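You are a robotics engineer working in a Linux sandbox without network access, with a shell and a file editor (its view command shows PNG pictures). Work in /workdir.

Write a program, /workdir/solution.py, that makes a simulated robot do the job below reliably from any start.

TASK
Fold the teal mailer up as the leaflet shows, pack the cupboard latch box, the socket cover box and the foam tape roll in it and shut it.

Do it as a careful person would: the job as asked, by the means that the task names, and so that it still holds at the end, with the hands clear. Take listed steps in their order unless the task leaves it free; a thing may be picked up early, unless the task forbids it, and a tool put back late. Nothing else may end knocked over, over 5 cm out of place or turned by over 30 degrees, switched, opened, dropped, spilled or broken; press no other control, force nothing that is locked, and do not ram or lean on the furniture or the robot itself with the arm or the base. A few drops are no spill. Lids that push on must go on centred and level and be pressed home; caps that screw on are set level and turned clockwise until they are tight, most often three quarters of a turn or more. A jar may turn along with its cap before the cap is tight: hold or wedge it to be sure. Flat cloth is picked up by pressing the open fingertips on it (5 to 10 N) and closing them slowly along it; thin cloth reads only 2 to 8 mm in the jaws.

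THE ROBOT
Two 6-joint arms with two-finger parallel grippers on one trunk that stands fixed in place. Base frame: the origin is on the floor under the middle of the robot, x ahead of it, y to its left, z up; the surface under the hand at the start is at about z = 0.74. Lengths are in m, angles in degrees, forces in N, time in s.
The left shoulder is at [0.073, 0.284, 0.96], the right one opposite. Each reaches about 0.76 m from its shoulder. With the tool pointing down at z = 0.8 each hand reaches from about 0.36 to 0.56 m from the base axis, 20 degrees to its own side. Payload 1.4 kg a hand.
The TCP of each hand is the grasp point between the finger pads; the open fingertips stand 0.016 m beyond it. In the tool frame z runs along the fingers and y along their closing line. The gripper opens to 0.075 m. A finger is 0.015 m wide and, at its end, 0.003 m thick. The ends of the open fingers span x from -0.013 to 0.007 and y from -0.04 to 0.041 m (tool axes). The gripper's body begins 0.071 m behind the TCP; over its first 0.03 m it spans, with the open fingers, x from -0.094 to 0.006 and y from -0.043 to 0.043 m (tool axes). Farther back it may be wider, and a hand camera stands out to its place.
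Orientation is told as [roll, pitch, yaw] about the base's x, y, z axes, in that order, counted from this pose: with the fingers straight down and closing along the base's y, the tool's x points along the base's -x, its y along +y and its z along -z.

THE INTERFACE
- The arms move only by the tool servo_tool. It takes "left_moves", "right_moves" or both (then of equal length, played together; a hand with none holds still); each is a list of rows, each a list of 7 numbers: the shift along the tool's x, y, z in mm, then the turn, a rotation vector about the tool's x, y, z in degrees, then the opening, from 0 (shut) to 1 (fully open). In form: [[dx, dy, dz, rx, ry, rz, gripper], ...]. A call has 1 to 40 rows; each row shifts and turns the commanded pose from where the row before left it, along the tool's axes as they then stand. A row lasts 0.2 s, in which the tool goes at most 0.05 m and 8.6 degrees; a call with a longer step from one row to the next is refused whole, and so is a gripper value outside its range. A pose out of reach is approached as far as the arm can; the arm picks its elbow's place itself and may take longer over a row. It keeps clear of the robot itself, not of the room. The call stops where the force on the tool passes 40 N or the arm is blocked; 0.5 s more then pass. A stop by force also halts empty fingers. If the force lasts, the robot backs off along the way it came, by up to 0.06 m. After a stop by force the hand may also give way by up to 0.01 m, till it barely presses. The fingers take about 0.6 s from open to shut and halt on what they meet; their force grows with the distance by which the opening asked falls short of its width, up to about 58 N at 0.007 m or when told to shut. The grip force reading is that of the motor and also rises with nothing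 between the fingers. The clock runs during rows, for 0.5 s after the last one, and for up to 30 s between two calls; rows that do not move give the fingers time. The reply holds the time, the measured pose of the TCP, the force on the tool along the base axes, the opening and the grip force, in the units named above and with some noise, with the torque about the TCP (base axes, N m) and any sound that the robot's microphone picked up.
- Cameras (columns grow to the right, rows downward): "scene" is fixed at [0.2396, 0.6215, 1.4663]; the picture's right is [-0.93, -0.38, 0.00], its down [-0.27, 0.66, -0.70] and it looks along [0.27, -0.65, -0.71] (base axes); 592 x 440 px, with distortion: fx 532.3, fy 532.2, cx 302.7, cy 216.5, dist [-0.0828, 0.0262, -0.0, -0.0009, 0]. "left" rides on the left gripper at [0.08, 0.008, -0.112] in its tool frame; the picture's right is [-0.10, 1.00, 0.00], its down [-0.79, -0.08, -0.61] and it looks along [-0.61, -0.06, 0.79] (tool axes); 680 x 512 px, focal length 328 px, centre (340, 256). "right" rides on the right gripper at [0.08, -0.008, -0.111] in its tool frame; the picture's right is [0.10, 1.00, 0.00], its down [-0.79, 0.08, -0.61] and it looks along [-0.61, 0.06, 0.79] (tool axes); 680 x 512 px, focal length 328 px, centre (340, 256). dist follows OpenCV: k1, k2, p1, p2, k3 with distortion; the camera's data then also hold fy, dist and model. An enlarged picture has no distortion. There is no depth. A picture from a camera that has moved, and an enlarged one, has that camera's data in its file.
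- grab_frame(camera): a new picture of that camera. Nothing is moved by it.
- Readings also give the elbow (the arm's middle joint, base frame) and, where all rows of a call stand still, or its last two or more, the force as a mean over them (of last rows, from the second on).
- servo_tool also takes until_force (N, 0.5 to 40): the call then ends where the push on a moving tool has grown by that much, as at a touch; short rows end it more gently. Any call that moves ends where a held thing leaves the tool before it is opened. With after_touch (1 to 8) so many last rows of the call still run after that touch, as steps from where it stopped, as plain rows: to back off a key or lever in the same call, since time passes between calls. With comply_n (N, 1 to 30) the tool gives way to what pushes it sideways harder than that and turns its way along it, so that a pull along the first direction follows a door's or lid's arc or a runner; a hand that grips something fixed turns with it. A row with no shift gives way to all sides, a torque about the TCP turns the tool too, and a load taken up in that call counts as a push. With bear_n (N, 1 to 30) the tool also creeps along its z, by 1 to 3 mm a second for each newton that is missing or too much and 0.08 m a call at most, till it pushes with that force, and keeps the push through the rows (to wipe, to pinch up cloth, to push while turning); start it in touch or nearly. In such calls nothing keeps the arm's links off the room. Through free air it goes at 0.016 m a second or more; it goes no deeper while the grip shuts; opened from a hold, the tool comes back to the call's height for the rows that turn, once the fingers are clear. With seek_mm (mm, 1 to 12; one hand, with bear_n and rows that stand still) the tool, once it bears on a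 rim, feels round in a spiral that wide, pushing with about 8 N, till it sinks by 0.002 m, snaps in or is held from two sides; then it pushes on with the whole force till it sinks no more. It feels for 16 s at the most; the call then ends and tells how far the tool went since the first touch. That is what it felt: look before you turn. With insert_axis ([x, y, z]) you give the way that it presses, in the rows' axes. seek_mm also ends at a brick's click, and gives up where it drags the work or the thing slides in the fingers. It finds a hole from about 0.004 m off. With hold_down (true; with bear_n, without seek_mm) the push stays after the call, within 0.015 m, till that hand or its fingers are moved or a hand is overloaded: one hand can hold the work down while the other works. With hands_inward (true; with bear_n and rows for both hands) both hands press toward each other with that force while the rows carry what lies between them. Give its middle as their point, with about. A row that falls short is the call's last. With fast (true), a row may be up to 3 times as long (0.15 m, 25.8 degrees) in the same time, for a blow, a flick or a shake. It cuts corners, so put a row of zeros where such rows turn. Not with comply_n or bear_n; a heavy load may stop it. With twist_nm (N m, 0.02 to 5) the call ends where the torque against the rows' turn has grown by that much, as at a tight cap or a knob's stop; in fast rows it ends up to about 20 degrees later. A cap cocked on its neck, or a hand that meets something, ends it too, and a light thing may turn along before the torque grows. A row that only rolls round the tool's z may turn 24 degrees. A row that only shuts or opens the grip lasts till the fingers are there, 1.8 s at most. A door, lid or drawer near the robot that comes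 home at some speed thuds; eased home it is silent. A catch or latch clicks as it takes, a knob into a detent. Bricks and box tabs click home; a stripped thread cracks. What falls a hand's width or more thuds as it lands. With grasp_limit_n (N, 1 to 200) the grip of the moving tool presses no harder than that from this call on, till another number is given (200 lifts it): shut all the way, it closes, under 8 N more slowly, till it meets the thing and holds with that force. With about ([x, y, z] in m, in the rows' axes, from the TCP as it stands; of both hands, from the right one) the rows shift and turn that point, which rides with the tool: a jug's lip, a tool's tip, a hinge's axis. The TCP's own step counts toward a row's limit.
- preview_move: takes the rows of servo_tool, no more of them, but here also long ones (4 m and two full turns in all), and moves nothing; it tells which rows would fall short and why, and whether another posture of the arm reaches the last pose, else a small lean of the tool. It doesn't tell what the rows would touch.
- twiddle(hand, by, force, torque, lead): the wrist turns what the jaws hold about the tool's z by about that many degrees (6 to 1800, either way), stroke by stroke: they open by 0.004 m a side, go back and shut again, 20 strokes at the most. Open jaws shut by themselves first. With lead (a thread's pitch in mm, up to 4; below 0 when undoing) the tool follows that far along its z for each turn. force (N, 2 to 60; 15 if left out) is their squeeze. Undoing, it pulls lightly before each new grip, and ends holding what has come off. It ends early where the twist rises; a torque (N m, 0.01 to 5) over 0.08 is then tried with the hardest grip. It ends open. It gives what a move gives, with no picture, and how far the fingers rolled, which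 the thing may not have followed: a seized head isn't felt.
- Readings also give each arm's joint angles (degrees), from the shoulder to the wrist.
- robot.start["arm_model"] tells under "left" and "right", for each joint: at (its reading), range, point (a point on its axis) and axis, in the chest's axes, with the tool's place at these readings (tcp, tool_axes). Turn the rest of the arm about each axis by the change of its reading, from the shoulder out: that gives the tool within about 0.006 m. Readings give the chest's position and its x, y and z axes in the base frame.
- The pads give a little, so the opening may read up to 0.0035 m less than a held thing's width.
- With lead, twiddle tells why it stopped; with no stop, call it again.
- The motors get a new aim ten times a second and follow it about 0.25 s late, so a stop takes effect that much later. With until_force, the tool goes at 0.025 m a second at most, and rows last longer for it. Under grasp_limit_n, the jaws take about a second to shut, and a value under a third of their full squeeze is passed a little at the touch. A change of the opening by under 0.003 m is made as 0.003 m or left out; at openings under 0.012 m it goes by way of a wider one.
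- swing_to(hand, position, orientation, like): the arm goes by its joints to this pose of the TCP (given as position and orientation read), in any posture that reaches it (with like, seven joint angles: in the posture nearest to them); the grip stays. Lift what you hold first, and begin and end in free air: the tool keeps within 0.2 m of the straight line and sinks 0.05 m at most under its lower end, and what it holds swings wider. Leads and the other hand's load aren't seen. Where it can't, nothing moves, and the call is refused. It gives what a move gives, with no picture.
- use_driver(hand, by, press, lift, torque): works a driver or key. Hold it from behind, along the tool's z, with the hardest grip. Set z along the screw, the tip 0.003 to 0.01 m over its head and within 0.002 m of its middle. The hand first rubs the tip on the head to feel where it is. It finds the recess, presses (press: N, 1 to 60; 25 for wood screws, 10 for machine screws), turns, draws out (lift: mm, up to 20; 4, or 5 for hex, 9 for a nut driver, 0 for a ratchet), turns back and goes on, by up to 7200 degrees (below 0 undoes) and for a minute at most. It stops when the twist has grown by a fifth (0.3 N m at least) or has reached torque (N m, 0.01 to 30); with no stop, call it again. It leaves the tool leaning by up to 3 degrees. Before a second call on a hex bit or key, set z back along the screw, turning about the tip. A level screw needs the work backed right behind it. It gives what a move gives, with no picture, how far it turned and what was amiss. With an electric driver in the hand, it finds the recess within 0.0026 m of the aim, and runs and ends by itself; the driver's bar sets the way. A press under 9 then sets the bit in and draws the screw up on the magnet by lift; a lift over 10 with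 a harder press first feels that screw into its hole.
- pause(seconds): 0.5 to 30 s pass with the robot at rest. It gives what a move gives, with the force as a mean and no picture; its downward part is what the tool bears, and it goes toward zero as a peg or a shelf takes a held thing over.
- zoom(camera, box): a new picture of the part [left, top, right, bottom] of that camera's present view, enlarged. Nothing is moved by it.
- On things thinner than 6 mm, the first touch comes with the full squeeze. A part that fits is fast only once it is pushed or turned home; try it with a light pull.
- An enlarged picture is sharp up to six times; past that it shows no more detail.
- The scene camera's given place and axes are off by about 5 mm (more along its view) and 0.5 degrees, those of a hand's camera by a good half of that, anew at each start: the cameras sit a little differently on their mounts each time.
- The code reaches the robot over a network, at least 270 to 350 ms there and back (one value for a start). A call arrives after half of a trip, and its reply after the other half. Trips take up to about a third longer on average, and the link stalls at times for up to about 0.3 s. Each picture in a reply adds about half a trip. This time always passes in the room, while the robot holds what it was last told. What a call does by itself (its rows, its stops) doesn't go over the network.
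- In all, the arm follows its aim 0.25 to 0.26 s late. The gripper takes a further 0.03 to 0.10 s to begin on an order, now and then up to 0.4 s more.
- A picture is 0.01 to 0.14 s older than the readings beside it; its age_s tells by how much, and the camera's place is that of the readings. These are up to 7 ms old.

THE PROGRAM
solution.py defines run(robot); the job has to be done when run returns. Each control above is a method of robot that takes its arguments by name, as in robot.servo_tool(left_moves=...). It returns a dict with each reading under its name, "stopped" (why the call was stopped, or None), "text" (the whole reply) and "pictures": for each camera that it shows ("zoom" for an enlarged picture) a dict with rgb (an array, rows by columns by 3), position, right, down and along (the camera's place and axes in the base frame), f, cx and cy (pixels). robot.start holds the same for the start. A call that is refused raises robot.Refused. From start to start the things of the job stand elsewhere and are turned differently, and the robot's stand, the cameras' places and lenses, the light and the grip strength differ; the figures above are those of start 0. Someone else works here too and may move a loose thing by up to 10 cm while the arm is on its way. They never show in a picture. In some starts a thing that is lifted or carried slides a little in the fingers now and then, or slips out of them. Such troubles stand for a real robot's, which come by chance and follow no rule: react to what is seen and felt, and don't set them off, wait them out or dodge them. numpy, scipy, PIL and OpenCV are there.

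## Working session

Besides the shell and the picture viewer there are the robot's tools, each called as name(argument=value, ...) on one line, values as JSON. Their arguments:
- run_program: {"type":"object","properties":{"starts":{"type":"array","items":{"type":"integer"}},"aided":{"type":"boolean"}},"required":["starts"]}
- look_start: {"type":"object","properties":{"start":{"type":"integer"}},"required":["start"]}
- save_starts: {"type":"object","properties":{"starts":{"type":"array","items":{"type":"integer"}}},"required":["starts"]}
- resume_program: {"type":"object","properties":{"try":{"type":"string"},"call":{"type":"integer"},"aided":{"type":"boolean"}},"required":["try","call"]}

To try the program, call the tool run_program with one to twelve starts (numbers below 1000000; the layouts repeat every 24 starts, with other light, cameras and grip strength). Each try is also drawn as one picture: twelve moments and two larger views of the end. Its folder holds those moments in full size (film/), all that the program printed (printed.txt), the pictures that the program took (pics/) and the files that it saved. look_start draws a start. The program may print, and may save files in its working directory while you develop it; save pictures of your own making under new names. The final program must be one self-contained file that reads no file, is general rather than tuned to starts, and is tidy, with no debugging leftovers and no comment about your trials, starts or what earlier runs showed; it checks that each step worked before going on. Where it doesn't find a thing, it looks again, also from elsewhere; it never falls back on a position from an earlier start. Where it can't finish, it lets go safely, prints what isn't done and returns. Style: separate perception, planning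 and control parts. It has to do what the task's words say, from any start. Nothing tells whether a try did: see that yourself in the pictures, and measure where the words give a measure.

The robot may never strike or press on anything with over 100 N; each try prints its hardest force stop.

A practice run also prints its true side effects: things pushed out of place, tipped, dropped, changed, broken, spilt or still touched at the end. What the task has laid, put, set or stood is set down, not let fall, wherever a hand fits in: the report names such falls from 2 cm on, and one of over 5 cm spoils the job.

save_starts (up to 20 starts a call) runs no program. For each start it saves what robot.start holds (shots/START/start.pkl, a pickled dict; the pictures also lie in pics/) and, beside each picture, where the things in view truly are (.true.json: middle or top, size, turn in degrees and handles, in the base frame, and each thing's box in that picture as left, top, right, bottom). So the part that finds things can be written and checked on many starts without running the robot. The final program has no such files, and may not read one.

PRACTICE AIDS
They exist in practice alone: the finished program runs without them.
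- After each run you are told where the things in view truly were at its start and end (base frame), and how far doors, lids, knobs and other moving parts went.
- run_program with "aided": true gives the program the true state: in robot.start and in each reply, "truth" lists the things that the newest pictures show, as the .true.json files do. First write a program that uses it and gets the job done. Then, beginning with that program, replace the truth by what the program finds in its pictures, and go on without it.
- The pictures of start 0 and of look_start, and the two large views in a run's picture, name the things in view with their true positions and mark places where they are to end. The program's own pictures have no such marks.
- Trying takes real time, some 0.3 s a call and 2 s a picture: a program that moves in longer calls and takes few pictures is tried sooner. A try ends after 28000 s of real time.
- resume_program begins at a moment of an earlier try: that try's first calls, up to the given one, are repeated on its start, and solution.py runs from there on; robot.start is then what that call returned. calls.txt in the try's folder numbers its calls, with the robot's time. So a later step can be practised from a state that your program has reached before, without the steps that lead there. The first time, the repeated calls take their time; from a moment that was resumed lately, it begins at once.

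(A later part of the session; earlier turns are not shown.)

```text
truly, at the end (base frame, m): teal mailer middle [0.407, 0.005, 0.741], turned -88.0 degrees; socket cover box middle [0.406, 0.004, 0.769], turned -86.0 degrees; foam tape roll middle [0.408, 0.005, 0.786], turned 87.0 degrees; teal mailer left wall top middle [0.403, 0.095, 0.815], turned to 89.5 degrees (shut 90.0, open 0.0); teal mailer right wall top middle [0.41, -0.085, 0.815], turned to 88.6 degrees (shut 90.0, open 0.0); teal mailer left front ear middle [0.373, 0.094, 0.777], turned to 90.0 degrees (shut 90.0, open 0.0); teal mailer left outer wall middle [0.403, 0.099, 0.778], turned to 89.7 degrees (shut 90.0, open 0.0); teal mailer left lid wing middle [0.405, 0.083, 0.787], turned to 97.8 degrees (shut 90.0, open 0.0); teal mailer right front ear middle [0.379, -0.086, 0.777], turned to 89.5 degrees (shut 90.0, open 0.0); teal mailer right outer wall middle [0.41, -0.088, 0.778], turned to 89.6 degrees (shut 90.0, open 0.0); teal mailer right inner wall middle [0.41, -0.081, 0.779], turned to 90.9 degrees (shut 90.0, open 0.0); teal mailer right lid wing middle [0.411, -0.073, 0.787], turned to 97.9 degrees (shut 90.0, open 0.0); teal mailer lid middle [0.407, 0.005, 0.814], turned to 89.7 degrees (shut 90.0, open 0.0); teal mailer tuck flap middle [0.355, 0.003, 0.78], turned to 90.0 degrees (shut 90.0, open 0.0); teal mailer front wall middle [0.352, 0.003, 0.778], turned to 89.3 degrees (shut 90.0, open 0.0); teal mailer back wall middle [0.46, 0.007, 0.778], turned to 90.9 degrees (shut 90.0, open 0.0)
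truly, parts that move: teal mailer left front ear turns from 90 (shut) to 0 (open) degrees: -0 at the start, -19 to 167.2 on the way, 90 at the end; teal mailer left outer wall turns from 90 (shut) to 0 (open) degrees: -0 at the start, -0 to 91 on the way, 89.7 at the end; teal mailer right inner wall turns from 90 (shut) to 0 (open) degrees: 0 at the start, -0.1 to 102.3 on the way, 90.9 at the end; teal mailer left wall top turns from 90 (shut) to 0 (open) degrees: 0 at the start, 0 to 91.1 on the way, 89.5 at the end; teal mailer right wall top turns from 90 (shut) to 0 (open) degrees: 0 at the start, -0.2 to 90.3 on the way, 88.6 at the end; teal mailer front wall turns from 90 (shut) to 0 (open) degrees: 0 at the start, 0 to 145.1 on the way, 89.3 at the end; teal mailer left inner wall turns from 90 (shut) to 0 (open) degrees: 0 at the start, -0.1 to 122.4 on the way, 90 at the end; teal mailer right outer wall turns from 90 (shut) to 0 (open) degrees: -0 at the start, -0 to 90.3 on the way, 89.6 at the end
720 SKIP lock left 0
772 TROUBLE 473 stopped in row 13 (left hand): the arm was blocked (hand on something outside)
781 TROUBLE 478 stopped in row 14 (left hand): the arm was blocked (hand on something outside)
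790 TROUBLE 483 stopped in row 14 (left hand): the arm was blocked (hand on something outside)
836 TROUBLE 510 a move fell short
1062 SKIP lock right 0
1424 DONE

start 145: the program ran to its end; ended at 1315 s after 825 calls; force stops 0; side effects: none; picture: runs/082_start145/film.png
truly, at the start (base frame, m): teal mailer middle [0.464, 0.078, 0.741], turned 119.0 degrees; cupboard latch box middle [0.461, 0.419, 0.749], turned -154.0 degrees; teal mailer inside top [0.46, 0.076, 0.743], turned 119.0 degrees; socket cover box middle [0.499, -0.407, 0.748], turned -177.0 degrees; foam tape roll middle [0.606, -0.219, 0.748], turned -149.0 degrees; teal mailer left lid wing middle [0.362, -0.105, 0.741], turned to 0.0 degrees (shut 90.0, open 0.0); teal mailer left back ear middle [0.442, -0.065, 0.741], turned to 0.0 degrees (shut 90.0, open 0.0); teal mailer tuck flap middle [0.233, -0.052, 0.741], turned to -0.0 degrees (shut 90.0, open 0.0); teal mailer lid middle [0.308, -0.01, 0.741], turned to -0.0 degrees (shut 90.0, open 0.0); teal mailer back wall middle [0.385, 0.034, 0.741], turned to -0.0 degrees (shut 90.0, open 0.0); teal mailer left wall top middle [0.547, -0.07, 0.741], turned to 0.0 degrees (shut 90.0, open 0.0); teal mailer left inner wall middle [0.567, -0.104, 0.741], turned to 0.0 degrees (shut 90.0, open 0.0); teal mailer left outer wall middle [0.528, -0.035, 0.741], turned to -0.0 degrees (shut 90.0, open 0.0); teal mailer right inner wall middle [0.361, 0.26, 0.741], turned to 0.0 degrees (shut 90.0, open 0.0); teal mailer right lid wing middle [0.255, 0.085, 0.741], turned to 0.0 degrees (shut 90.0, open 0.0); teal mailer right wall top middle [0.38, 0.226, 0.741], turned to 0.0 degrees (shut 90.0, open 0.0)
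truly, at the end (base frame, m): teal mailer middle [0.41, 0.003, 0.741], turned -89.0 degrees; cupboard latch box middle [0.412, 0.001, 0.752], turned 89.0 degrees; socket cover box middle [0.411, 0.008, 0.769], turned -90.0 degrees; foam tape roll middle [0.411, 0.003, 0.786], turned -58.0 degrees; teal mailer left wall top middle [0.408, 0.093, 0.815], turned to 88.9 degrees (shut 90.0, open 0.0); teal mailer right wall top middle [0.412, -0.087, 0.814], turned to 92.9 degrees (shut 90.0, open 0.0); teal mailer left front ear middle [0.377, 0.092, 0.777], turned to 90.0 degrees (shut 90.0, open 0.0); teal mailer left outer wall middle [0.408, 0.096, 0.778], turned to 89.7 degrees (shut 90.0, open 0.0); teal mailer right front ear middle [0.381, -0.088, 0.777], turned to 89.5 degrees (shut 90.0, open 0.0); teal mailer right outer wall middle [0.412, -0.091, 0.778], turned to 89.6 degrees (shut 90.0, open 0.0); teal mailer left inner wall middle [0.408, 0.089, 0.779], turned to 90.5 degrees (shut 90.0, open 0.0); teal mailer left lid wing middle [0.409, 0.081, 0.787], turned to 97.9 degrees (shut 90.0, open 0.0); teal mailer right inner wall middle [0.412, -0.083, 0.778], turned to 86.6 degrees (shut 90.0, open 0.0); teal mailer right lid wing middle [0.413, -0.075, 0.787], turned to 98.2 degrees (shut 90.0, open 0.0); teal mailer lid middle [0.41, 0.003, 0.814], turned to 89.5 degrees (shut 90.0, open 0.0); teal mailer tuck flap middle [0.358, 0.002, 0.781], turned to 90.2 degrees (shut 90.0, open 0.0)
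truly, parts that move: teal mailer left lid wing turns from 90 (shut) to 0 (open) degrees: 0 at the start, 0 to 166.3 on the way, 97.9 at the end; teal mailer left back ear turns from 90 (shut) to 0 (open) degrees: 0 at the start, -17.1 to 168.6 on the way, 90.1 at the end; teal mailer tuck flap turns from 90 (shut) to 0 (open) degrees: -0 at the start, -1.4 to 114.3 on the way, 90.2 at the end; teal mailer lid turns from 90 (shut) to 0 (open) degrees: -0 at the start, -10.5 to 89.5 on the way, 89.5 at the end; teal mailer back wall turns from 90 (shut) to 0 (open) degrees: -0 at the start, -0 to 144 on the way, 91 at the end; teal mailer left wall top turns from 90 (shut) to 0 (open) degrees: 0 at the start, -0.1 to 90.3 on the way, 88.9 at the end; teal mailer left inner wall turns from 90 (shut) to 0 (open) degrees: 0 at the start, -0.1 to 111.4 on the way, 90.5 at the end; teal mailer left outer wall turns from 90 (shut) to 0 (open) degrees: -0 at the start, -0 to 90.4 on the way, 89.7 at the end
289 TROUBLE 203 a move fell short
807 SKIP lock left 0
924 SKIP lock right 0
1315 DONE

start 146: the program ran to its end; ended at 1190 s after 770 calls; force stops 0; side effects: none; picture: runs/082_start146/film.png
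truly, at the start (base frame, m): teal mailer middle [0.504, 0.009, 0.741], turned 28.0 degrees; cupboard latch box middle [0.529, 0.346, 0.749], turned 89.0 degrees; teal mailer inside top [0.502, 0.012, 0.743], turned 28.0 degrees; socket cover box middle [0.462, -0.471, 0.748], turned 52.0 degrees; foam tape roll middle [0.412, -0.282, 0.748], turned -80.0 degrees; teal mailer left front ear middle [0.445, -0.123, 0.741], turned to -0.0 degrees (shut 90.0, open 0.0); teal mailer left inner wall middle [0.319, -0.088, 0.741], turned to -0.0 degrees (shut 90.0, open 0.0); teal mailer left wall top middle [0.354, -0.07, 0.741], turned to -0.0 degrees (shut 90.0, open 0.0); teal mailer left outer wall middle [0.389, -0.052, 0.741], turned to -0.0 degrees (shut 90.0, open 0.0); teal mailer left lid wing middle [0.325, 0.116, 0.741], turned to 0.0 degrees (shut 90.0, open 0.0); teal mailer left back ear middle [0.362, 0.035, 0.741], turned to 0.0 degrees (shut 90.0, open 0.0); teal mailer front wall middle [0.546, -0.071, 0.741], turned to -0.0 degrees (shut 90.0, open 0.0); teal mailer lid middle [0.421, 0.168, 0.741], turned to -0.0 degrees (shut 90.0, open 0.0); teal mailer tuck flap middle [0.381, 0.243, 0.741], turned to -0.0 degrees (shut 90.0, open 0.0); teal mailer back wall middle [0.462, 0.089, 0.741], turned to -0.0 degrees (shut 90.0, open 0.0); teal mailer right front ear middle [0.647, -0.017, 0.741], turned to -0.0 degrees (shut 90.0, open 0.0)
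truly, at the end (base frame, m): teal mailer middle [0.397, 0.0, 0.741], turned -88.0 degrees; socket cover box middle [0.397, 0.004, 0.769], turned 91.0 degrees; foam tape roll middle [0.399, 0.001, 0.786], turned 13.0 degrees; teal mailer left wall top middle [0.394, 0.09, 0.814], turned to 92.5 degrees (shut 90.0, open 0.0); teal mailer right wall top middle [0.4, -0.09, 0.815], turned to 90.3 degrees (shut 90.0, open 0.0); teal mailer right front ear middle [0.369, -0.091, 0.777], turned to 89.5 degrees (shut 90.0, open 0.0); teal mailer left outer wall middle [0.394, 0.094, 0.778], turned to 89.7 degrees (shut 90.0, open 0.0); teal mailer right outer wall middle [0.4, -0.093, 0.778], turned to 89.6 degrees (shut 90.0, open 0.0); teal mailer left front ear middle [0.364, 0.089, 0.777], turned to 90.0 degrees (shut 90.0, open 0.0); teal mailer right inner wall middle [0.4, -0.086, 0.779], turned to 89.1 degrees (shut 90.0, open 0.0); teal mailer left lid wing middle [0.397, 0.078, 0.786], turned to 98.3 degrees (shut 90.0, open 0.0); teal mailer right lid wing middle [0.401, -0.078, 0.786], turned to 98.2 degrees (shut 90.0, open 0.0); teal mailer lid middle [0.397, 0.0, 0.813], turned to 91.1 degrees (shut 90.0, open 0.0); teal mailer front wall middle [0.343, -0.002, 0.778], turned to 89.4 degrees (shut 90.0, open 0.0); teal mailer tuck flap middle [0.346, -0.001, 0.778], turned to 88.5 degrees (shut 90.0, open 0.0); teal mailer back wall middle [0.45, 0.002, 0.778], turned to 90.9 degrees (shut 90.0, open 0.0)
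truly, parts that move: teal mailer left front ear turns from 90 (shut) to 0 (open) degrees: -0 at the start, -25.6 to 165.6 on the way, 90 at the end; teal mailer left inner wall turns from 90 (shut) to 0 (open) degrees: -0 at the start, -0 to 109.8 on the way, 87 at the end; teal mailer left wall top turns from 90 (shut) to 0 (open) degrees: -0 at the start, -0 to 93 on the way, 92.5 at the end; teal mailer left outer wall turns from 90 (shut) to 0 (open) degrees: -0 at the start, -1.5 to 90.4 on the way, 89.7 at the end; teal mailer left lid wing turns from 90 (shut) to 0 (open) degrees: 0 at the start, 0 to 166.4 on the way, 98.3 at the end; teal mailer left back ear turns from 90 (shut) to 0 (open) degrees: 0 at the start, -23.2 to 162.8 on the way, 90.1 at the end; teal mailer front wall turns from 90 (shut) to 0 (open) degrees: -0 at the start, -0 to 147.5 on the way, 89.4 at the end; teal mailer lid turns from 90 (shut) to 0 (open) degrees: -0 at the start, -11.2 to 91.2 on the way, 91.1 at the end
700 SKIP lock left 0
822 SKIP lock right 0
1190 DONE

start 147: the program ran to its end; ended at 1363 s after 862 calls; force stops 2, the hardest at 40 N; side effects: none; picture: runs/082_start147/film.png
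truly, at the start (base frame, m): teal mailer middle [0.455, -0.051, 0.741], turned 109.0 degrees; cupboard latch box middle [0.381, 0.282, 0.749], turned -12.0 degrees; teal mailer inside top [0.451, -0.052, 0.743], turned 109.0 degrees; socket cover box middle [0.377, -0.461, 0.748], turned -81.0 degrees; foam tape roll middle [0.276, -0.324, 0.748], turned 126.0 degrees; teal mailer right lid wing middle [0.251, -0.006, 0.741], turned to 0.0 degrees (shut 90.0, open 0.0); teal mailer right back ear middle [0.334, 0.028, 0.741], turned to 0.0 degrees (shut 90.0, open 0.0); teal mailer right wall top middle [0.4, 0.11, 0.741], turned to 0.0 degrees (shut 90.0, open 0.0); teal mailer right outer wall middle [0.413, 0.072, 0.741], turned to -0.0 degrees (shut 90.0, open 0.0); teal mailer right inner wall middle [0.387, 0.147, 0.741], turned to 0.0 degrees (shut 90.0, open 0.0); teal mailer lid middle [0.285, -0.109, 0.741], turned to -0.0 degrees (shut 90.0, open 0.0); teal mailer back wall middle [0.369, -0.08, 0.741], turned to -0.0 degrees (shut 90.0, open 0.0); teal mailer left lid wing middle [0.322, -0.212, 0.741], turned to 0.0 degrees (shut 90.0, open 0.0); teal mailer tuck flap middle [0.205, -0.137, 0.741], turned to -0.0 degrees (shut 90.0, open 0.0); teal mailer right front ear middle [0.502, 0.086, 0.741], turned to -0.0 degrees (shut 90.0, open 0.0); teal mailer left back ear middle [0.408, -0.188, 0.741], turned to 0.0 degrees (shut 90.0, open 0.0)
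truly, at the end (base frame, m): teal mailer middle [0.403, -0.001, 0.741], turned -89.0 degrees; cupboard latch box middle [0.406, -0.005, 0.752], turned -88.0 degrees; socket cover box middle [0.404, -0.003, 0.769], turned 93.0 degrees; foam tape roll middle [0.407, -0.002, 0.786], turned -142.0 degrees; teal mailer left wall top middle [0.401, 0.089, 0.815], turned to 88.7 degrees (shut 90.0, open 0.0); teal mailer right wall top middle [0.405, -0.091, 0.815], turned to 89.4 degrees (shut 90.0, open 0.0); teal mailer right front ear middle [0.374, -0.091, 0.777], turned to 89.5 degrees (shut 90.0, open 0.0); teal mailer left front ear middle [0.371, 0.089, 0.777], turned to 90.0 degrees (shut 90.0, open 0.0); teal mailer left outer wall middle [0.401, 0.093, 0.778], turned to 89.7 degrees (shut 90.0, open 0.0); teal mailer right outer wall middle [0.405, -0.094, 0.778], turned to 89.6 degrees (shut 90.0, open 0.0); teal mailer right inner wall middle [0.405, -0.087, 0.779], turned to 90.0 degrees (shut 90.0, open 0.0); teal mailer left lid wing middle [0.403, 0.077, 0.787], turned to 98.8 degrees (shut 90.0, open 0.0); teal mailer right lid wing middle [0.406, -0.079, 0.786], turned to 97.8 degrees (shut 90.0, open 0.0); teal mailer right back ear middle [0.434, -0.09, 0.776], turned to 89.5 degrees (shut 90.0, open 0.0); teal mailer lid middle [0.403, -0.001, 0.813], turned to 90.4 degrees (shut 90.0, open 0.0); teal mailer tuck flap middle [0.352, -0.002, 0.779], turned to 89.3 degrees (shut 90.0, open 0.0)
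truly, parts that move: teal mailer right lid wing turns from 90 (shut) to 0 (open) degrees: 0 at the start, -0.1 to 165.2 on the way, 97.8 at the end; teal mailer right back ear turns from 90 (shut) to 0 (open) degrees: 0 at the start, -18.2 to 163.2 on the way, 89.5 at the end; teal mailer right wall top turns from 90 (shut) to 0 (open) degrees: 0 at the start, -0.1 to 91.2 on the way, 89.4 at the end; teal mailer right outer wall turns from 90 (shut) to 0 (open) degrees: -0 at the start, -0.1 to 90.3 on the way, 89.6 at the end; teal mailer right inner wall turns from 90 (shut) to 0 (open) degrees: 0 at the start, -0.1 to 110.2 on the way, 90 at the end; teal mailer lid turns from 90 (shut) to 0 (open) degrees: -0 at the start, -12.6 to 90.4 on the way, 90.4 at the end; teal mailer back wall turns from 90 (shut) to 0 (open) degrees: -0 at the start, -0 to 144.4 on the way, 91 at the end; teal mailer left lid wing turns from 90 (shut) to 0 (open) degrees: 0 at the start, 0 to 166.4 on the way, 98.8 at the end
423 TROUBLE 273 the mailer is not to be made out
796 TROUBLE 486 stopped in row 1 (right hand): the force on the tool passed its limit at 40 N
830 SKIP lock left 0
857 TROUBLE 521 stopped in row 1 (left hand): the force on the tool passed its limit at 40 N
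978 SKIP lock right 0
1363 DONE

start 148: the program ran to its end; ended at 1406 s after 896 calls; force stops 0; side effects: none; picture: runs/082_start148/film.png
truly, at the start (base frame, m): teal mailer middle [0.487, 0.087, 0.741], turned -151.0 degrees; cupboard latch box middle [0.403, 0.36, 0.749], turned -57.0 degrees; teal mailer inside top [0.489, 0.083, 0.743], turned -151.0 degrees; socket cover box middle [0.292, -0.254, 0.748], turned 103.0 degrees; foam tape roll middle [0.516, -0.43, 0.748], turned -46.0 degrees; teal mailer right front ear middle [0.344, 0.111, 0.741], turned to -0.0 degrees (shut 90.0, open 0.0); teal mailer right outer wall middle [0.373, 0.025, 0.741], turned to -0.0 degrees (shut 90.0, open 0.0); teal mailer right wall top middle [0.338, 0.006, 0.741], turned to 0.0 degrees (shut 90.0, open 0.0); teal mailer right inner wall middle [0.303, -0.013, 0.741], turned to 0.0 degrees (shut 90.0, open 0.0); teal mailer front wall middle [0.444, 0.166, 0.741], turned to 0.0 degrees (shut 90.0, open 0.0); teal mailer right lid wing middle [0.477, -0.122, 0.741], turned to 0.0 degrees (shut 90.0, open 0.0); teal mailer right back ear middle [0.43, -0.046, 0.741], turned to 0.0 degrees (shut 90.0, open 0.0); teal mailer back wall middle [0.53, 0.007, 0.741], turned to -0.0 degrees (shut 90.0, open 0.0); teal mailer left front ear middle [0.544, 0.22, 0.741], turned to -0.0 degrees (shut 90.0, open 0.0); teal mailer lid middle [0.573, -0.071, 0.741], turned to -0.0 degrees (shut 90.0, open 0.0); teal mailer tuck flap middle [0.614, -0.145, 0.741], turned to -0.0 degrees (shut 90.0, open 0.0)
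truly, at the end (base frame, m): teal mailer middle [0.404, 0.007, 0.741], turned -88.0 degrees; cupboard latch box middle [0.406, 0.006, 0.752], turned 92.0 degrees; socket cover box middle [0.404, 0.008, 0.769], turned 95.0 degrees; foam tape roll middle [0.405, 0.008, 0.786], turned 46.0 degrees; teal mailer left wall top middle [0.401, 0.097, 0.815], turned to 88.8 degrees (shut 90.0, open 0.0); teal mailer right wall top middle [0.407, -0.083, 0.815], turned to 88.5 degrees (shut 90.0, open 0.0); teal mailer left outer wall middle [0.401, 0.101, 0.778], turned to 89.6 degrees (shut 90.0, open 0.0); teal mailer left front ear middle [0.37, 0.096, 0.777], turned to 90.0 degrees (shut 90.0, open 0.0); teal mailer left lid wing middle [0.402, 0.086, 0.788], turned to 97.5 degrees (shut 90.0, open 0.0); teal mailer right front ear middle [0.377, -0.084, 0.777], turned to 89.5 degrees (shut 90.0, open 0.0); teal mailer right outer wall middle [0.408, -0.086, 0.778], turned to 89.6 degrees (shut 90.0, open 0.0); teal mailer right inner wall middle [0.407, -0.079, 0.779], turned to 90.9 degrees (shut 90.0, open 0.0); teal mailer right lid wing middle [0.408, -0.071, 0.788], turned to 98.8 degrees (shut 90.0, open 0.0); teal mailer lid middle [0.404, 0.007, 0.814], turned to 89.1 degrees (shut 90.0, open 0.0); teal mailer tuck flap middle [0.353, 0.005, 0.781], turned to 90.6 degrees (shut 90.0, open 0.0); teal mailer front wall middle [0.35, 0.005, 0.778], turned to 89.3 degrees (shut 90.0, open 0.0)
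truly, parts that move: teal mailer right front ear turns from 90 (shut) to 0 (open) degrees: -0 at the start, -22.5 to 162.3 on the way, 89.5 at the end; teal mailer right outer wall turns from 90 (shut) to 0 (open) degrees: -0 at the start, -0 to 90.3 on the way, 89.6 at the end; teal mailer right wall top turns from 90 (shut) to 0 (open) degrees: 0 at the start, -0.1 to 90.2 on the way, 88.5 at the end; teal mailer right inner wall turns from 90 (shut) to 0 (open) degrees: 0 at the start, -0.1 to 107.3 on the way, 90.9 at the end; teal mailer front wall turns from 90 (shut) to 0 (open) degrees: 0 at the start, 0 to 146.4 on the way, 89.3 at the end; teal mailer right lid wing turns from 90 (shut) to 0 (open) degrees: 0 at the start, -0.2 to 166.5 on the way, 98.8 at the end; teal mailer right back ear turns from 90 (shut) to 0 (open) degrees: 0 at the start, -18.6 to 158.1 on the way, 89.5 at the end; teal mailer back wall turns from 90 (shut) to 0 (open) degrees: -0 at the start, -0 to 144.6 on the way, 91 at the end
736 SKIP lock left 0
789 TROUBLE 482 stopped in row 1 (left hand): the arm was blocked (hand on something outside)
796 TROUBLE 486 stopped in row 10 (left hand): the arm was blocked (hand on something outside)
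800 TROUBLE 488 stopped in row 10 (right hand): the arm was blocked (hand on something outside)
895 coaxed 21 10
1003 SKIP lock right 0
1406 DONE

start 149: the program ran to its end; ended at 1391 s after 897 calls; force stops 0; side effects: none; picture: runs/082_start149/film.png
truly, at the start (base frame, m): teal mailer middle [0.453, 0.038, 0.741], turned -126.0 degrees; cupboard latch box middle [0.578, 0.307, 0.749], turned -161.0 degrees; teal mailer inside top [0.457, 0.036, 0.743], turned -126.0 degrees; socket cover box middle [0.436, -0.301, 0.748], turned 58.0 degrees; foam tape roll middle [0.566, -0.317, 0.748], turned -8.0 degrees; teal mailer left front ear middle [0.448, 0.183, 0.741], turned to -0.0 degrees (shut 90.0, open 0.0)
truly, at the end (base frame, m): teal mailer middle [0.41, 0.005, 0.741], turned -90.0 degrees; cupboard latch box middle [0.411, 0.001, 0.752], turned 90.0 degrees; socket cover box middle [0.412, 0.003, 0.769], turned 91.0 degrees; foam tape roll middle [0.414, 0.002, 0.786], turned 80.0 degrees; teal mailer left wall top middle [0.41, 0.095, 0.814], turned to 90.6 degrees (shut 90.0, open 0.0); teal mailer right wall top middle [0.411, -0.085, 0.815], turned to 90.0 degrees (shut 90.0, open 0.0); teal mailer left front ear middle [0.38, 0.094, 0.777], turned to 90.0 degrees (shut 90.0, open 0.0); teal mailer left outer wall middle [0.41, 0.098, 0.778], turned to 89.7 degrees (shut 90.0, open 0.0); teal mailer right front ear middle [0.381, -0.086, 0.777], turned to 89.5 degrees (shut 90.0, open 0.0); teal mailer right outer wall middle [0.411, -0.089, 0.778], turned to 89.6 degrees (shut 90.0, open 0.0); teal mailer left lid wing middle [0.412, 0.083, 0.786], turned to 98.6 degrees (shut 90.0, open 0.0); teal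 mailer right inner wall middle [0.411, -0.082, 0.779], turned to 89.4 degrees (shut 90.0, open 0.0); teal mailer right lid wing middle [0.413, -0.073, 0.786], turned to 98.4 degrees (shut 90.0, open 0.0); teal mailer lid middle [0.411, 0.005, 0.812], turned to 91.4 degrees (shut 90.0, open 0.0); teal mailer front wall middle [0.356, 0.004, 0.778], turned to 89.4 degrees (shut 90.0, open 0.0); teal mailer tuck flap middle [0.359, 0.004, 0.777], turned to 88.2 degrees (shut 90.0, open 0.0)
truly, parts that move: teal mailer left front ear turns from 90 (shut) to 0 (open) degrees: -0 at the start, -27.1 to 164.8 on the way, 90 at the end; teal mailer front wall turns from 90 (shut) to 0 (open) degrees: 0 at the start, 0 to 148 on the way, 89.4 at the end; teal mailer left wall top turns from 90 (shut) to 0 (open) degrees: 0 at the start, -0.1 to 91 on the way, 90.6 at the end; teal mailer left outer wall turns from 90 (shut) to 0 (open) degrees: -0 at the start, -0 to 90.4 on the way, 89.7 at the end; teal mailer left inner wall turns from 90 (shut) to 0 (open) degrees: 0 at the start, -0.1 to 110.9 on the way, 88.9 at the end; teal mailer right front ear turns from 90 (shut) to 0 (open) degrees: -0 at the start, -27.1 to 164.1 on the way, 89.5 at the end; teal mailer left back ear turns from 90 (shut) to 0 (open) degrees: 0 at the start, -17.2 to 163.9 on the way, 90.1 at the end; teal mailer back wall turns from 90 (shut) to 0 (open) degrees: -0 at the start, -0 to 144 on the way, 91 at the end
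745 SKIP lock left 0
858 SKIP lock right 0
989 TROUBLE 634 the socket cover box is out of reach
1062 TROUBLE 679 the socket cover box is out of reach
1391 DONE

start 150: the program ran to its end; ended at 1289 s after 860 calls; force stops 1, the hardest at 40 N; side effects: none; picture: runs/082_start150/film.png
truly, at the start (base frame, m): teal mailer middle [0.367, -0.043, 0.741], turned -97.0 degrees; cupboard latch box middle [0.329, 0.315, 0.749], turned 162.0 degrees; teal mailer inside top [0.371, -0.043, 0.743], turned -97.0 degrees; socket cover box middle [0.368, -0.39, 0.748], turned -82.0 degrees; foam tape roll middle [0.534, -0.428, 0.748], turned 135.0 degrees; teal mailer left front ear middle [0.292, 0.081, 0.741], turned to -0.0 degrees (shut 90.0, open 0.0); teal mailer front wall middle [0.277, -0.032, 0.741], turned to 0.0 degrees (shut 90.0, open 0.0); teal mailer left outer wall middle [0.382, 0.086, 0.741], turned to -0.0 degrees (shut 90.0, open 0.0); teal mailer left wall top middle [0.387, 0.126, 0.741], turned to 0.0 degrees (shut 90.0, open 0.0); teal mailer left inner wall middle [0.392, 0.165, 0.741], turned to 0.0 degrees (shut 90.0, open 0.0); teal mailer right inner wall middle [0.342, -0.25, 0.741], turned to 0.0 degrees (shut 90.0, open 0.0); teal mailer right wall top middle [0.347, -0.212, 0.741], turned to 0.0 degrees (shut 90.0, open 0.0); teal mailer left back ear middle [0.469, 0.06, 0.741], turned to 0.0 degrees (shut 90.0, open 0.0); teal mailer right outer wall middle [0.351, -0.172, 0.741], turned to -0.0 degrees (shut 90.0, open 0.0); teal mailer right front ear middle [0.265, -0.145, 0.741], turned to -0.0 degrees (shut 90.0, open 0.0); teal mailer back wall middle [0.457, -0.054, 0.741], turned to -0.0 degrees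 (shut 90.0, open 0.0)
truly, at the end (base frame, m): teal mailer middle [0.402, 0.0, 0.741], turned -89.0 degrees; socket cover box middle [0.401, 0.0, 0.769], turned 90.0 degrees; foam tape roll middle [0.4, 0.003, 0.786], turned -134.0 degrees; teal mailer right wall top middle [0.403, -0.09, 0.815], turned to 89.0 degrees (shut 90.0, open 0.0); teal mailer left wall top middle [0.4, 0.091, 0.814], turned to 90.6 degrees (shut 90.0, open 0.0); teal mailer right front ear middle [0.373, -0.09, 0.777], turned to 89.5 degrees (shut 90.0, open 0.0); teal mailer right outer wall middle [0.403, -0.093, 0.778], turned to 89.6 degrees (shut 90.0, open 0.0); teal mailer left front ear middle [0.37, 0.09, 0.777], turned to 90.0 degrees (shut 90.0, open 0.0); teal mailer left outer wall middle [0.4, 0.094, 0.778], turned to 89.6 degrees (shut 90.0, open 0.0); teal mailer right inner wall middle [0.403, -0.086, 0.779], turned to 90.4 degrees (shut 90.0, open 0.0); teal mailer right lid wing middle [0.405, -0.077, 0.786], turned to 99.2 degrees (shut 90.0, open 0.0); teal mailer left lid wing middle [0.403, 0.079, 0.786], turned to 98.2 degrees (shut 90.0, open 0.0); teal mailer lid middle [0.402, 0.0, 0.812], turned to 91.4 degrees (shut 90.0, open 0.0); teal mailer front wall middle [0.347, -0.001, 0.778], turned to 89.4 degrees (shut 90.0, open 0.0); teal mailer tuck flap middle [0.35, 0.0, 0.777], turned to 88.2 degrees (shut 90.0, open 0.0); teal mailer back wall middle [0.455, 0.001, 0.778], turned to 91.0 degrees (shut 90.0, open 0.0)
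truly, parts that move: teal mailer left front ear turns from 90 (shut) to 0 (open) degrees: -0 at the start, -27.2 to 165.7 on the way, 90 at the end; teal mailer front wall turns from 90 (shut) to 0 (open) degrees: 0 at the start, 0 to 148 on the way, 89.4 at the end; teal mailer left outer wall turns from 90 (shut) to 0 (open) degrees: -0 at the start, -0 to 90.4 on the way, 89.6 at the end; teal mailer left wall top turns from 90 (shut) to 0 (open) degrees: 0 at the start, 0 to 91.6 on the way, 90.6 at the end; teal mailer left inner wall turns from 90 (shut) to 0 (open) degrees: 0 at the start, 0 to 110.2 on the way, 88.8 at the end; teal mailer right inner wall turns from 90 (shut) to 0 (open) degrees: 0 at the start, -0.1 to 101.7 on the way, 90.4 at the end; teal mailer right wall top turns from 90 (shut) to 0 (open) degrees: 0 at the start, -0.1 to 90.7 on the way, 89 at the end; teal mailer left back ear turns from 90 (shut) to 0 (open) degrees: 0 at the start, -22.4 to 160.8 on the way, 90 at the end
740 TROUBLE 488 stopped in row 1 (right hand): the force on the tool passed its limit at 40 N
744 TROUBLE 490 stopped in row 10 (right hand): the arm was blocked
807 SKIP lock left 0
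930 SKIP lock right 0
1289 DONE

start 151: the program ran to its end; ended at 1230 s after 791 calls; force stops 0; side effects: none; picture: runs/082_start151/film.png
truly, at the start (base frame, m): teal mailer middle [0.429, -0.135, 0.741], turned -151.0 degrees; cupboard latch box middle [0.437, 0.241, 0.749], turned -150.0 degrees; teal mailer inside top [0.431, -0.138, 0.743], turned -151.0 degrees; socket cover box middle [0.269, -0.389, 0.748], turned -3.0 degrees; foam tape roll middle [0.451, -0.472, 0.748], turned -57.0 degrees; teal mailer front wall middle [0.385, -0.056, 0.741], turned to 0.0 degrees (shut 90.0, open 0.0); teal mailer right front ear middle [0.286, -0.112, 0.741], turned to -0.0 degrees (shut 90.0, open 0.0); teal mailer right back ear middle [0.372, -0.268, 0.741], turned to 0.0 degrees (shut 90.0, open 0.0); teal mailer right lid wing middle [0.42, -0.344, 0.741], turned to 0.0 degrees (shut 90.0, open 0.0); teal mailer right inner wall middle [0.246, -0.236, 0.741], turned to 0.0 degrees (shut 90.0, open 0.0); teal mailer right wall top middle [0.28, -0.217, 0.741], turned to 0.0 degrees (shut 90.0, open 0.0); teal mailer right outer wall middle [0.315, -0.198, 0.741], turned to -0.0 degrees (shut 90.0, open 0.0); teal mailer left front ear middle [0.486, -0.002, 0.741], turned to -0.0 degrees (shut 90.0, open 0.0); teal mailer back wall middle [0.473, -0.214, 0.741], turned to -0.0 degrees (shut 90.0, open 0.0); teal mailer lid middle [0.516, -0.292, 0.741], turned to -0.0 degrees (shut 90.0, open 0.0); teal mailer tuck flap middle [0.557, -0.366, 0.741], turned to -0.0 degrees (shut 90.0, open 0.0)
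truly, at the end (base frame, m): teal mailer middle [0.412, 0.006, 0.741], turned -88.0 degrees; socket cover box middle [0.411, 0.009, 0.769], turned 91.0 degrees; foam tape roll middle [0.413, 0.004, 0.786], turned 34.0 degrees; teal mailer left wall top middle [0.409, 0.096, 0.815], turned to 89.0 degrees (shut 90.0, open 0.0); teal mailer left front ear middle [0.379, 0.095, 0.777], turned to 90.0 degrees (shut 90.0, open 0.0); teal mailer right wall top middle [0.414, -0.084, 0.815], turned to 90.0 degrees (shut 90.0, open 0.0); teal mailer left outer wall middle [0.409, 0.1, 0.778], turned to 89.7 degrees (shut 90.0, open 0.0); teal mailer left lid wing middle [0.411, 0.084, 0.786], turned to 98.5 degrees (shut 90.0, open 0.0); teal mailer right front ear middle [0.384, -0.085, 0.777], turned to 89.5 degrees (shut 90.0, open 0.0); teal mailer right outer wall middle [0.414, -0.087, 0.778], turned to 89.6 degrees (shut 90.0, open 0.0); teal mailer right inner wall middle [0.414, -0.08, 0.779], turned to 89.4 degrees (shut 90.0, open 0.0); teal mailer right lid wing middle [0.415, -0.072, 0.786], turned to 97.9 degrees (shut 90.0, open 0.0); teal mailer lid middle [0.412, 0.006, 0.813], turned to 90.7 degrees (shut 90.0, open 0.0); teal mailer tuck flap middle [0.36, 0.005, 0.779], turned to 88.9 degrees (shut 90.0, open 0.0); teal mailer front wall middle [0.357, 0.005, 0.778], turned to 89.5 degrees (shut 90.0, open 0.0); teal mailer back wall middle [0.465, 0.007, 0.778], turned to 90.9 degrees (shut 90.0, open 0.0)
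truly, parts that move: teal mailer front wall turns from 90 (shut) to 0 (open) degrees: 0 at the start, 0 to 147.6 on the way, 89.5 at the end; teal mailer right front ear turns from 90 (shut) to 0 (open) degrees: -0 at the start, -25.7 to 163.7 on the way, 89.5 at the end; teal mailer right back ear turns from 90 (shut) to 0 (open) degrees: 0 at the start, -21.6 to 158.8 on the way, 89.5 at the end; teal mailer right lid wing turns from 90 (shut) to 0 (open) degrees: 0 at the start, 0 to 166.9 on the way, 97.9 at the end; teal mailer right inner wall turns from 90 (shut) to 0 (open) degrees: 0 at the start, -0.1 to 107.2 on the way, 89.4 at the end; teal mailer right wall top turns from 90 (shut) to 0 (open) degrees: 0 at the start, -0.1 to 90.9 on the way, 90 at the end; teal mailer right outer wall turns from 90 (shut) to 0 (open) degrees: -0 at the start, -0 to 90.3 on the way, 89.6 at the end; teal mailer left front ear turns from 90 (shut) to 0 (open) degrees: -0 at the start, -25.7 to 164.4 on the way, 90 at the end
735 SKIP lock left 0
857 SKIP lock right 0
1230 DONE

start 152: the program ran to its end; ended at 1370 s after 850 calls; force stops 0; side effects: none; picture: runs/082_start152/film.png
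truly, at the start (base frame, m): teal mailer middle [0.338, -0.077, 0.741], turned -113.0 degrees; cupboard latch box middle [0.374, 0.323, 0.749], turned -86.0 degrees; teal mailer inside top [0.342, -0.079, 0.743], turned -113.0 degrees; socket cover box middle [0.646, -0.38, 0.748], turned -23.0 degrees; foam tape roll middle [0.426, -0.379, 0.748], turned 160.0 degrees; teal mailer right wall top middle [0.271, -0.233, 0.741], turned to 0.0 degrees (shut 90.0, open 0.0); teal mailer right outer wall middle [0.287, -0.196, 0.741], turned to -0.0 degrees (shut 90.0, open 0.0); teal mailer right inner wall middle [0.255, -0.269, 0.741], turned to 0.0 degrees (shut 90.0, open 0.0); teal mailer right back ear middle [0.375, -0.217, 0.741], turned to 0.0 degrees (shut 90.0, open 0.0); teal mailer right front ear middle [0.211, -0.146, 0.741], turned to -0.0 degrees (shut 90.0, open 0.0); teal mailer right lid wing middle [0.459, -0.248, 0.741], turned to 0.0 degrees (shut 90.0, open 0.0); teal mailer left front ear middle [0.302, 0.063, 0.741], turned to -0.0 degrees (shut 90.0, open 0.0); teal mailer back wall middle [0.422, -0.113, 0.741], turned to -0.0 degrees (shut 90.0, open 0.0); teal mailer front wall middle [0.255, -0.041, 0.741], turned to -0.0 degrees (shut 90.0, open 0.0); teal mailer left outer wall middle [0.39, 0.042, 0.741], turned to -0.0 degrees (shut 90.0, open 0.0); teal mailer left wall top middle [0.406, 0.079, 0.741], turned to 0.0 degrees (shut 90.0, open 0.0)
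truly, at the end (base frame, m): teal mailer middle [0.399, 0.002, 0.741], turned -90.0 degrees; cupboard latch box middle [0.399, -0.003, 0.752], turned 91.0 degrees; socket cover box middle [0.4, 0.002, 0.769], turned 91.0 degrees; foam tape roll middle [0.4, -0.001, 0.786], turned -110.0 degrees; teal mailer left wall top middle [0.399, 0.092, 0.815], turned to 89.2 degrees (shut 90.0, open 0.0); teal mailer right wall top middle [0.399, -0.088, 0.814], turned to 91.9 degrees (shut 90.0, open 0.0); teal mailer left front ear middle [0.368, 0.092, 0.777], turned to 90.0 degrees (shut 90.0, open 0.0); teal mailer left outer wall middle [0.399, 0.096, 0.778], turned to 89.7 degrees (shut 90.0, open 0.0); teal mailer right outer wall middle [0.399, -0.091, 0.778], turned to 89.6 degrees (shut 90.0, open 0.0); teal mailer left lid wing middle [0.399, 0.08, 0.789], turned to 98.1 degrees (shut 90.0, open 0.0); teal mailer right inner wall middle [0.399, -0.084, 0.778], turned to 87.5 degrees (shut 90.0, open 0.0); teal mailer right lid wing middle [0.399, -0.076, 0.789], turned to 97.1 degrees (shut 90.0, open 0.0); teal mailer right back ear middle [0.428, -0.088, 0.776], turned to 89.5 degrees (shut 90.0, open 0.0); teal mailer lid middle [0.399, 0.002, 0.816], turned to 87.9 degrees (shut 90.0, open 0.0); teal mailer tuck flap middle [0.347, 0.002, 0.784], turned to 91.7 degrees (shut 90.0, open 0.0); teal mailer front wall middle [0.344, 0.002, 0.778], turned to 89.5 degrees (shut 90.0, open 0.0)
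truly, parts that move: teal mailer right wall top turns from 90 (shut) to 0 (open) degrees: 0 at the start, -0.1 to 92.9 on the way, 91.9 at the end; teal mailer right outer wall turns from 90 (shut) to 0 (open) degrees: -0 at the start, -0 to 90.3 on the way, 89.6 at the end; teal mailer right inner wall turns from 90 (shut) to 0 (open) degrees: 0 at the start, -0.1 to 101.6 on the way, 87.5 at the end; teal mailer right back ear turns from 90 (shut) to 0 (open) degrees: 0 at the start, -23.7 to 162 on the way, 89.5 at the end; teal mailer right front ear turns from 90 (shut) to 0 (open) degrees: -0 at the start, -28 to 163.6 on the way, 89.5 at the end; teal mailer right lid wing turns from 90 (shut) to 0 (open) degrees: 0 at the start, -2.4 to 164.2 on the way, 97.1 at the end; teal mailer left front ear turns from 90 (shut) to 0 (open) degrees: -0 at the start, -28 to 165.4 on the way, 90 at the end; teal mailer back wall turns from 90 (shut) to 0 (open) degrees: -0 at the start, -0 to 146.5 on the way, 90.9 at the end
763 SKIP lock left 0
888 SKIP lock right 0
913 TROUBLE 548 the mailer is not to be made out
968 coaxed 17 9
1370 DONE

start 153: the program ran to its end; ended at 1374 s after 823 calls; force stops 1, the hardest at 40 N; side effects: none; picture: runs/082_start153/film.png
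truly, at the start (base frame, m): teal mailer middle [0.438, -0.071, 0.741], turned -89.0 degrees; cupboard latch box middle [0.394, 0.411, 0.749], turned 21.0 degrees; teal mailer inside top [0.442, -0.071, 0.743], turned -89.0 degrees; socket cover box middle [0.618, -0.295, 0.748], turned -68.0 degrees; foam tape roll middle [0.293, -0.255, 0.748], turned -163.0 degrees; teal mailer right front ear middle [0.351, -0.186, 0.741], turned to -0.0 degrees (shut 90.0, open 0.0); teal mailer left front ear middle [0.346, 0.041, 0.741], turned to -0.0 degrees (shut 90.0, open 0.0); teal mailer right outer wall middle [0.44, -0.201, 0.741], turned to -0.0 degrees (shut 90.0, open 0.0); teal mailer right wall top middle [0.441, -0.241, 0.741], turned to 0.0 degrees (shut 90.0, open 0.0); teal mailer front wall middle [0.347, -0.073, 0.741], turned to -0.0 degrees (shut 90.0, open 0.0); teal mailer left wall top middle [0.434, 0.099, 0.741], turned to 0.0 degrees (shut 90.0, open 0.0); teal mailer left inner wall middle [0.434, 0.138, 0.741], turned to 0.0 degrees (shut 90.0, open 0.0); teal mailer left outer wall middle [0.435, 0.059, 0.741], turned to -0.0 degrees (shut 90.0, open 0.0); teal mailer right inner wall middle [0.442, -0.28, 0.741], turned to 0.0 degrees (shut 90.0, open 0.0); teal mailer right back ear middle [0.529, -0.183, 0.741], turned to 0.0 degrees (shut 90.0, open 0.0); teal mailer back wall middle [0.528, -0.069, 0.741], turned to -0.0 degrees (shut 90.0, open 0.0)
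truly, at the end (base frame, m): teal mailer middle [0.409, 0.006, 0.741], turned -89.0 degrees; cupboard latch box middle [0.41, -0.002, 0.752], turned -90.0 degrees; socket cover box middle [0.41, 0.009, 0.769], turned -89.0 degrees; foam tape roll middle [0.41, 0.005, 0.786], turned -101.0 degrees; teal mailer left wall top middle [0.407, 0.096, 0.814], turned to 93.1 degrees (shut 90.0, open 0.0); teal mailer right wall top middle [0.41, -0.084, 0.815], turned to 89.9 degrees (shut 90.0, open 0.0); teal mailer left front ear middle [0.377, 0.095, 0.777], turned to 90.0 degrees (shut 90.0, open 0.0); teal mailer left outer wall middle [0.407, 0.099, 0.778], turned to 89.7 degrees (shut 90.0, open 0.0); teal mailer right front ear middle [0.38, -0.085, 0.777], turned to 89.5 degrees (shut 90.0, open 0.0); teal mailer left lid wing middle [0.409, 0.084, 0.786], turned to 99.0 degrees (shut 90.0, open 0.0); teal mailer right outer wall middle [0.41, -0.088, 0.778], turned to 89.6 degrees (shut 90.0, open 0.0); teal mailer right inner wall middle [0.41, -0.081, 0.779], turned to 89.5 degrees (shut 90.0, open 0.0); teal mailer right lid wing middle [0.412, -0.073, 0.786], turned to 97.2 degrees (shut 90.0, open 0.0); teal mailer right back ear middle [0.44, -0.084, 0.776], turned to 89.5 degrees (shut 90.0, open 0.0); teal mailer lid middle [0.409, 0.006, 0.813], turned to 90.7 degrees (shut 90.0, open 0.0); teal mailer tuck flap middle [0.357, 0.005, 0.778], turned to 88.9 degrees (shut 90.0, open 0.0)
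truly, parts that move: teal mailer right front ear turns from 90 (shut) to 0 (open) degrees: -0 at the start, -24.8 to 164 on the way, 89.5 at the end; teal mailer left front ear turns from 90 (shut) to 0 (open) degrees: -0 at the start, -24.8 to 166.2 on the way, 90 at the end; teal mailer right outer wall turns from 90 (shut) to 0 (open) degrees: -0 at the start, -0.1 to 90.3 on the way, 89.6 at the end; teal mailer right wall top turns from 90 (shut) to 0 (open) degrees: 0 at the start, -0.2 to 91 on the way, 89.9 at the end; teal mailer front wall turns from 90 (shut) to 0 (open) degrees: -0 at the start, -0 to 147.2 on the way, 89.3 at the end; teal mailer left wall top turns from 90 (shut) to 0 (open) degrees: 0 at the start, -0.1 to 94 on the way, 93.1 at the end; teal mailer left inner wall turns from 90 (shut) to 0 (open) degrees: 0 at the start, -0.1 to 110.1 on the way, 86.3 at the end; teal mailer left outer wall turns from 90 (shut) to 0 (open) degrees: -0 at the start, -0 to 90.3 on the way, 89.7 at the end
816 SKIP lock left 0
864 TROUBLE 500 stopped in row 1 (left hand): the force on the tool passed its limit at 40 N
961 SKIP lock right 0
1373 DONE
```

```bash
cd /workdir; awk '$1>=700 && $1<=960' runs/082_start144/log.txt | grep -v "anchor\|  lag" | cut -c1-170; echo ------; awk '$1>=730 && $1<=900' runs/082_start148/log.txt | grep -v "anchor\|  lag" | cut -c1-170
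```

```text
703 look#35 n440 l2 0.2s [405.  -0.   1.] LO=38 ERR LI=5
708   grip left 0.0
720   peek v97 rolled w=12 LO=89.9 LT=70.0 LI=110.1 LFE=89.5 LBE=89.5 front=86.4 back=84.9
720 SKIP lock left 0
747 look#36 n462 l5 6.5s [407.  -0.   0.] LO=90 LT=47 LI=65 ERR LT=12 LFE=12 LI=-8 LBE=10
766   peek v103 rolled w=9 LO=15.2 LT=51.1 LI=72.8 LFE=99.8 LBE=68.1 front=86.6 back=85.6
772   ~ 473 stopped in row 13 (left hand): the arm was blocked (hand on something outside); the commanded pose is now the measured one
772 TROUBLE 473 stopped in row 13 (left hand): the arm was blocked (hand on something outside)
781   ~ 478 stopped in row 14 (left hand): the arm was blocked (hand on something outside); the commanded pose is now the measured one
781 TROUBLE 478 stopped in row 14 (left hand): the arm was blocked (hand on something outside)
790   ~ 483 stopped in row 14 (left hand): the arm was blocked (hand on something outside); the commanded pose is now the measured one
790 TROUBLE 483 stopped in row 14 (left hand): the arm was blocked (hand on something outside)
808 look#37 n494 l3 6.9s [413.  12.   5.] LO=21 LT=39 LI=55 ERR LI=-12 LBE=6 LT=13
825   peek v107 rolled w=14 LO=90.2 LT=56.1 LI=119.9 LFE=89.8 LBE=89.9 front=83.4 back=75.2
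835   ~ 509 left hand out of reach, approached as far as the arm can: row 1 (row 1: the arm can't take that pose from this posture; short by 0.0 m and 3.0 degrees)
836 TROUBLE 510 a move fell short
851 look#38 n525 l3 0.8s [410.   9.   5.] LO=51 LT=45 LI=67 ERR LT=11 LI=-10 LBE=-7
859 look#39 n528 l1 0.1s [413.  10.   5.]  ERR LI=-11 LT=10 LBE=-7
865   grip left 2.5
872 look#40 n538 l2 0.1s [410.   2.   1.]  ERR LI=-11 LT=9 LBE=-6
881 look#41 n543 r1 0.0s [412.   1.   1.]  ERR LI=-10
902   peek v115 rolled w=13 LO=90.2 LT=52.9 LI=120.9 LFE=89.7 LBE=89.9 front=83.4 back=76.7
939   ~ 583 heard: click, click
------
736   peek v99 rolled w=9 LO=90.0 LT=70.3 LI=109.7 LFE=89.5 LBE=89.5 front=87.1 back=84.2
736 SKIP lock left 0
758 look#33 n467 l4 5.7s [409.   4.  -0.] LO=90 LT=69 LI=66 ERR LT=-11 LFE=11 LI=8 LBE=11
778   peek v104 rolled w=7 LO=23.2 LT=51.4 LI=75.6 LFE=99.0 LBE=82.8 front=87.2 back=84.8
789   ~ 482 stopped in row 1 (left hand): the arm was blocked (hand on something outside); the commanded pose is now the measured one
789 TROUBLE 482 stopped in row 1 (left hand): the arm was blocked (hand on something outside)
796   ~ 486 stopped in row 10 (left hand): the arm was blocked (hand on something outside); the commanded pose is now the measured one
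796 TROUBLE 486 stopped in row 10 (left hand): the arm was blocked (hand on something outside)
800   ~ 488 stopped in row 10 (right hand): the arm was blocked (hand on something outside); the commanded pose is now the measured one
800 TROUBLE 488 stopped in row 10 (right hand): the arm was blocked (hand on something outside)
816 look#34 n504 l3 0.7s [413.  14.   1.] LO=19 LT=46 LI=63 ERR LBE=26
823 look#35 n507 l1 0.1s [417.  12.   1.]  ERR LBE=26
830   grip left 2.8
837 look#36 n517 l2 0.1s [408.   3.   0.]  ERR LBE=25
846 look#37 n522 r1 0.0s [408.   5.   0.]  ERR LBE=24
868   peek v112 rolled w=21 LO=89.6 LT=54.0 LI=112.9 LFE=89.9 LBE=89.4 front=86.9 back=76.2
895 coaxed 21 10
```

```bash
cd /workdir; grep "sight\|== 11\|TROUB\|preview" runs/082_start149/log.txt | cut -c1-170 | tail -32; echo -----;  awk '$1>=715 && $1<=770' runs/082_start150/log.txt | grep -v "anchor" | cut -c1-170; echo ----; awk '$1>=885 && $1<=935' runs/082_start152/log.txt | grep -v "anchor" | cut -c1-170; grep -h "look#.*LO=5\|look#.*RO=5" runs/082_*/log.txt | awk '{print $4,$5}' | tr '\n' ';'
```

```text
145 sight v30 foam t True [ 564. -319.] 0 err [-2. -2.] 0 z 0.748
161 sight v31 foam t True [ 384. -491.] 0 err [-7. -3.] 0 z 0.748
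166 sight v32 cupboa True [580. 307.] 18 err [2. 0.] -1 z 0.749
169 sight v33 cupboa True [579. 308.] 18 err [1. 1.] 0 z 0.749
185 sight v34 cupboa True [384. 489.] -4 err [-2.  2.] -4 z 0.749
189 sight v35 socket True [ 433. -305.] 60 err [-3. -4.] 2 z 0.748
192 sight v36 socket True [ 434. -305.] 58 err [-2. -4.] 0 z 0.748
208 sight v37 socket True [ 508. -490.] 0 err [-1. -6.] 0 z 0.748
916 == 11 pack the things
928 sight v119 cupboa True [384. 488.] -2 err [-2.  1.] -3 z 0.749
932 sight v120 cupboa True [332. 434.] -2 err [-7.  3.] -2 z 0.749
936 sight v121 cupboa True [337. 432.] -1 err [-2.  1.] -1 z 0.749
939 sight v122 cupboa True [338. 432.] 0 err [-1.  1.] 0 z 0.749
965 sight v125 cupboa True [412.  -3.] 90 err [ 3. -5.] -1 z 0.752
968 sight v126 socket True [ 505. -490.] 0 err [-4. -6.] 0 z 0.748
971 sight v127 socket True [ 505. -489.] 0 err [-4. -5.] 0 z 0.748
986 sight v128 socket True [ 504. -492.] -2 err [-4. -7.] -2 z 0.748
989 sight v129 socket True [ 512. -492.] 0 err [ 4. -7.] 0 z 0.748
989 TROUBLE 634 the socket cover box is out of reach
1015 sight v133 socket False [408.   5.] 91 err [-100.  490.] -89 z 0.748
1028 sight v134 socket False [408.   5.] 91 err [-100.  490.] -89 z 0.748
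1056 sight v140 socket True [ 505. -492.] -1 err [-3. -7.] -1 z 0.748
1059 sight v141 socket True [ 506. -492.] -2 err [-2. -7.] -2 z 0.748
1062 TROUBLE 679 the socket cover box is out of reach
1074 sight v145 socket False [408.   5.] 91 err [-100.  490.] -89 z 0.748
1088 sight v146 socket False [408.   5.] 91 err [-100.  490.] -89 z 0.748
1116 sight v152 socket True [ 504. -492.] 0 err [-4. -7.] 0 z 0.748
1118 sight v153 socket True [ 504. -491.] 1 err [-4. -6.] 1 z 0.748
1144 sight v156 socket True [416.   8.] 87 err [4. 4.] -3 z 0.769
1152 sight v157 foam t True [ 384. -494.] 0 err [-8. -6.] 0 z 0.748
1155 sight v158 foam t True [ 384. -494.] 0 err [-7. -6.] 0 z 0.748
1180 sight v161 foam t True [416.   4.] 0 err [3. 1.] 0 z 0.786
-----
727 look#33 n481 l3 2.3s [406.   4.  -0.] LO=0 LI=5 ERR LI=15 LT=-13
740   ~ 488 stopped in row 1 (right hand): the force on the tool passed its limit at 40 N (the readings are from after the stop); the commanded pose is now the measured o
740 TROUBLE 488 stopped in row 1 (right hand): the force on the tool passed its limit at 40 N
744   ~ 490 stopped in row 10 (right hand): the arm was blocked; the commanded pose is now the measured one
744 TROUBLE 490 stopped in row 10 (right hand): the arm was blocked
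756   lag 500 r at [-47. -51. 104.] short by [5. 2. 7.]
760 look#34 n506 l3 0.3s [404.  -4.  -0.] LO=5 ERR LI=13 LT=-15
764 look#35 n509 r1 0.1s [407.  -4.  -0.] 
----
888   lag 533 r at [ 27. -91.  27.] short by [ 3. -9.  3.]
888   peek v113 rolled w=21 RO=90.1 RT=75.3 RI=95.2 RFE=89.6 RBE=89.6 front=88.8 back=88.2
888 SKIP lock right 0
913 TROUBLE 548 the mailer is not to be made out
l3 0.8s;l2 0.5s;l2 1.0s;r2 0.5s;l2 1.0s;l3 0.3s;r2 1.1s;r2 0.5s;
```

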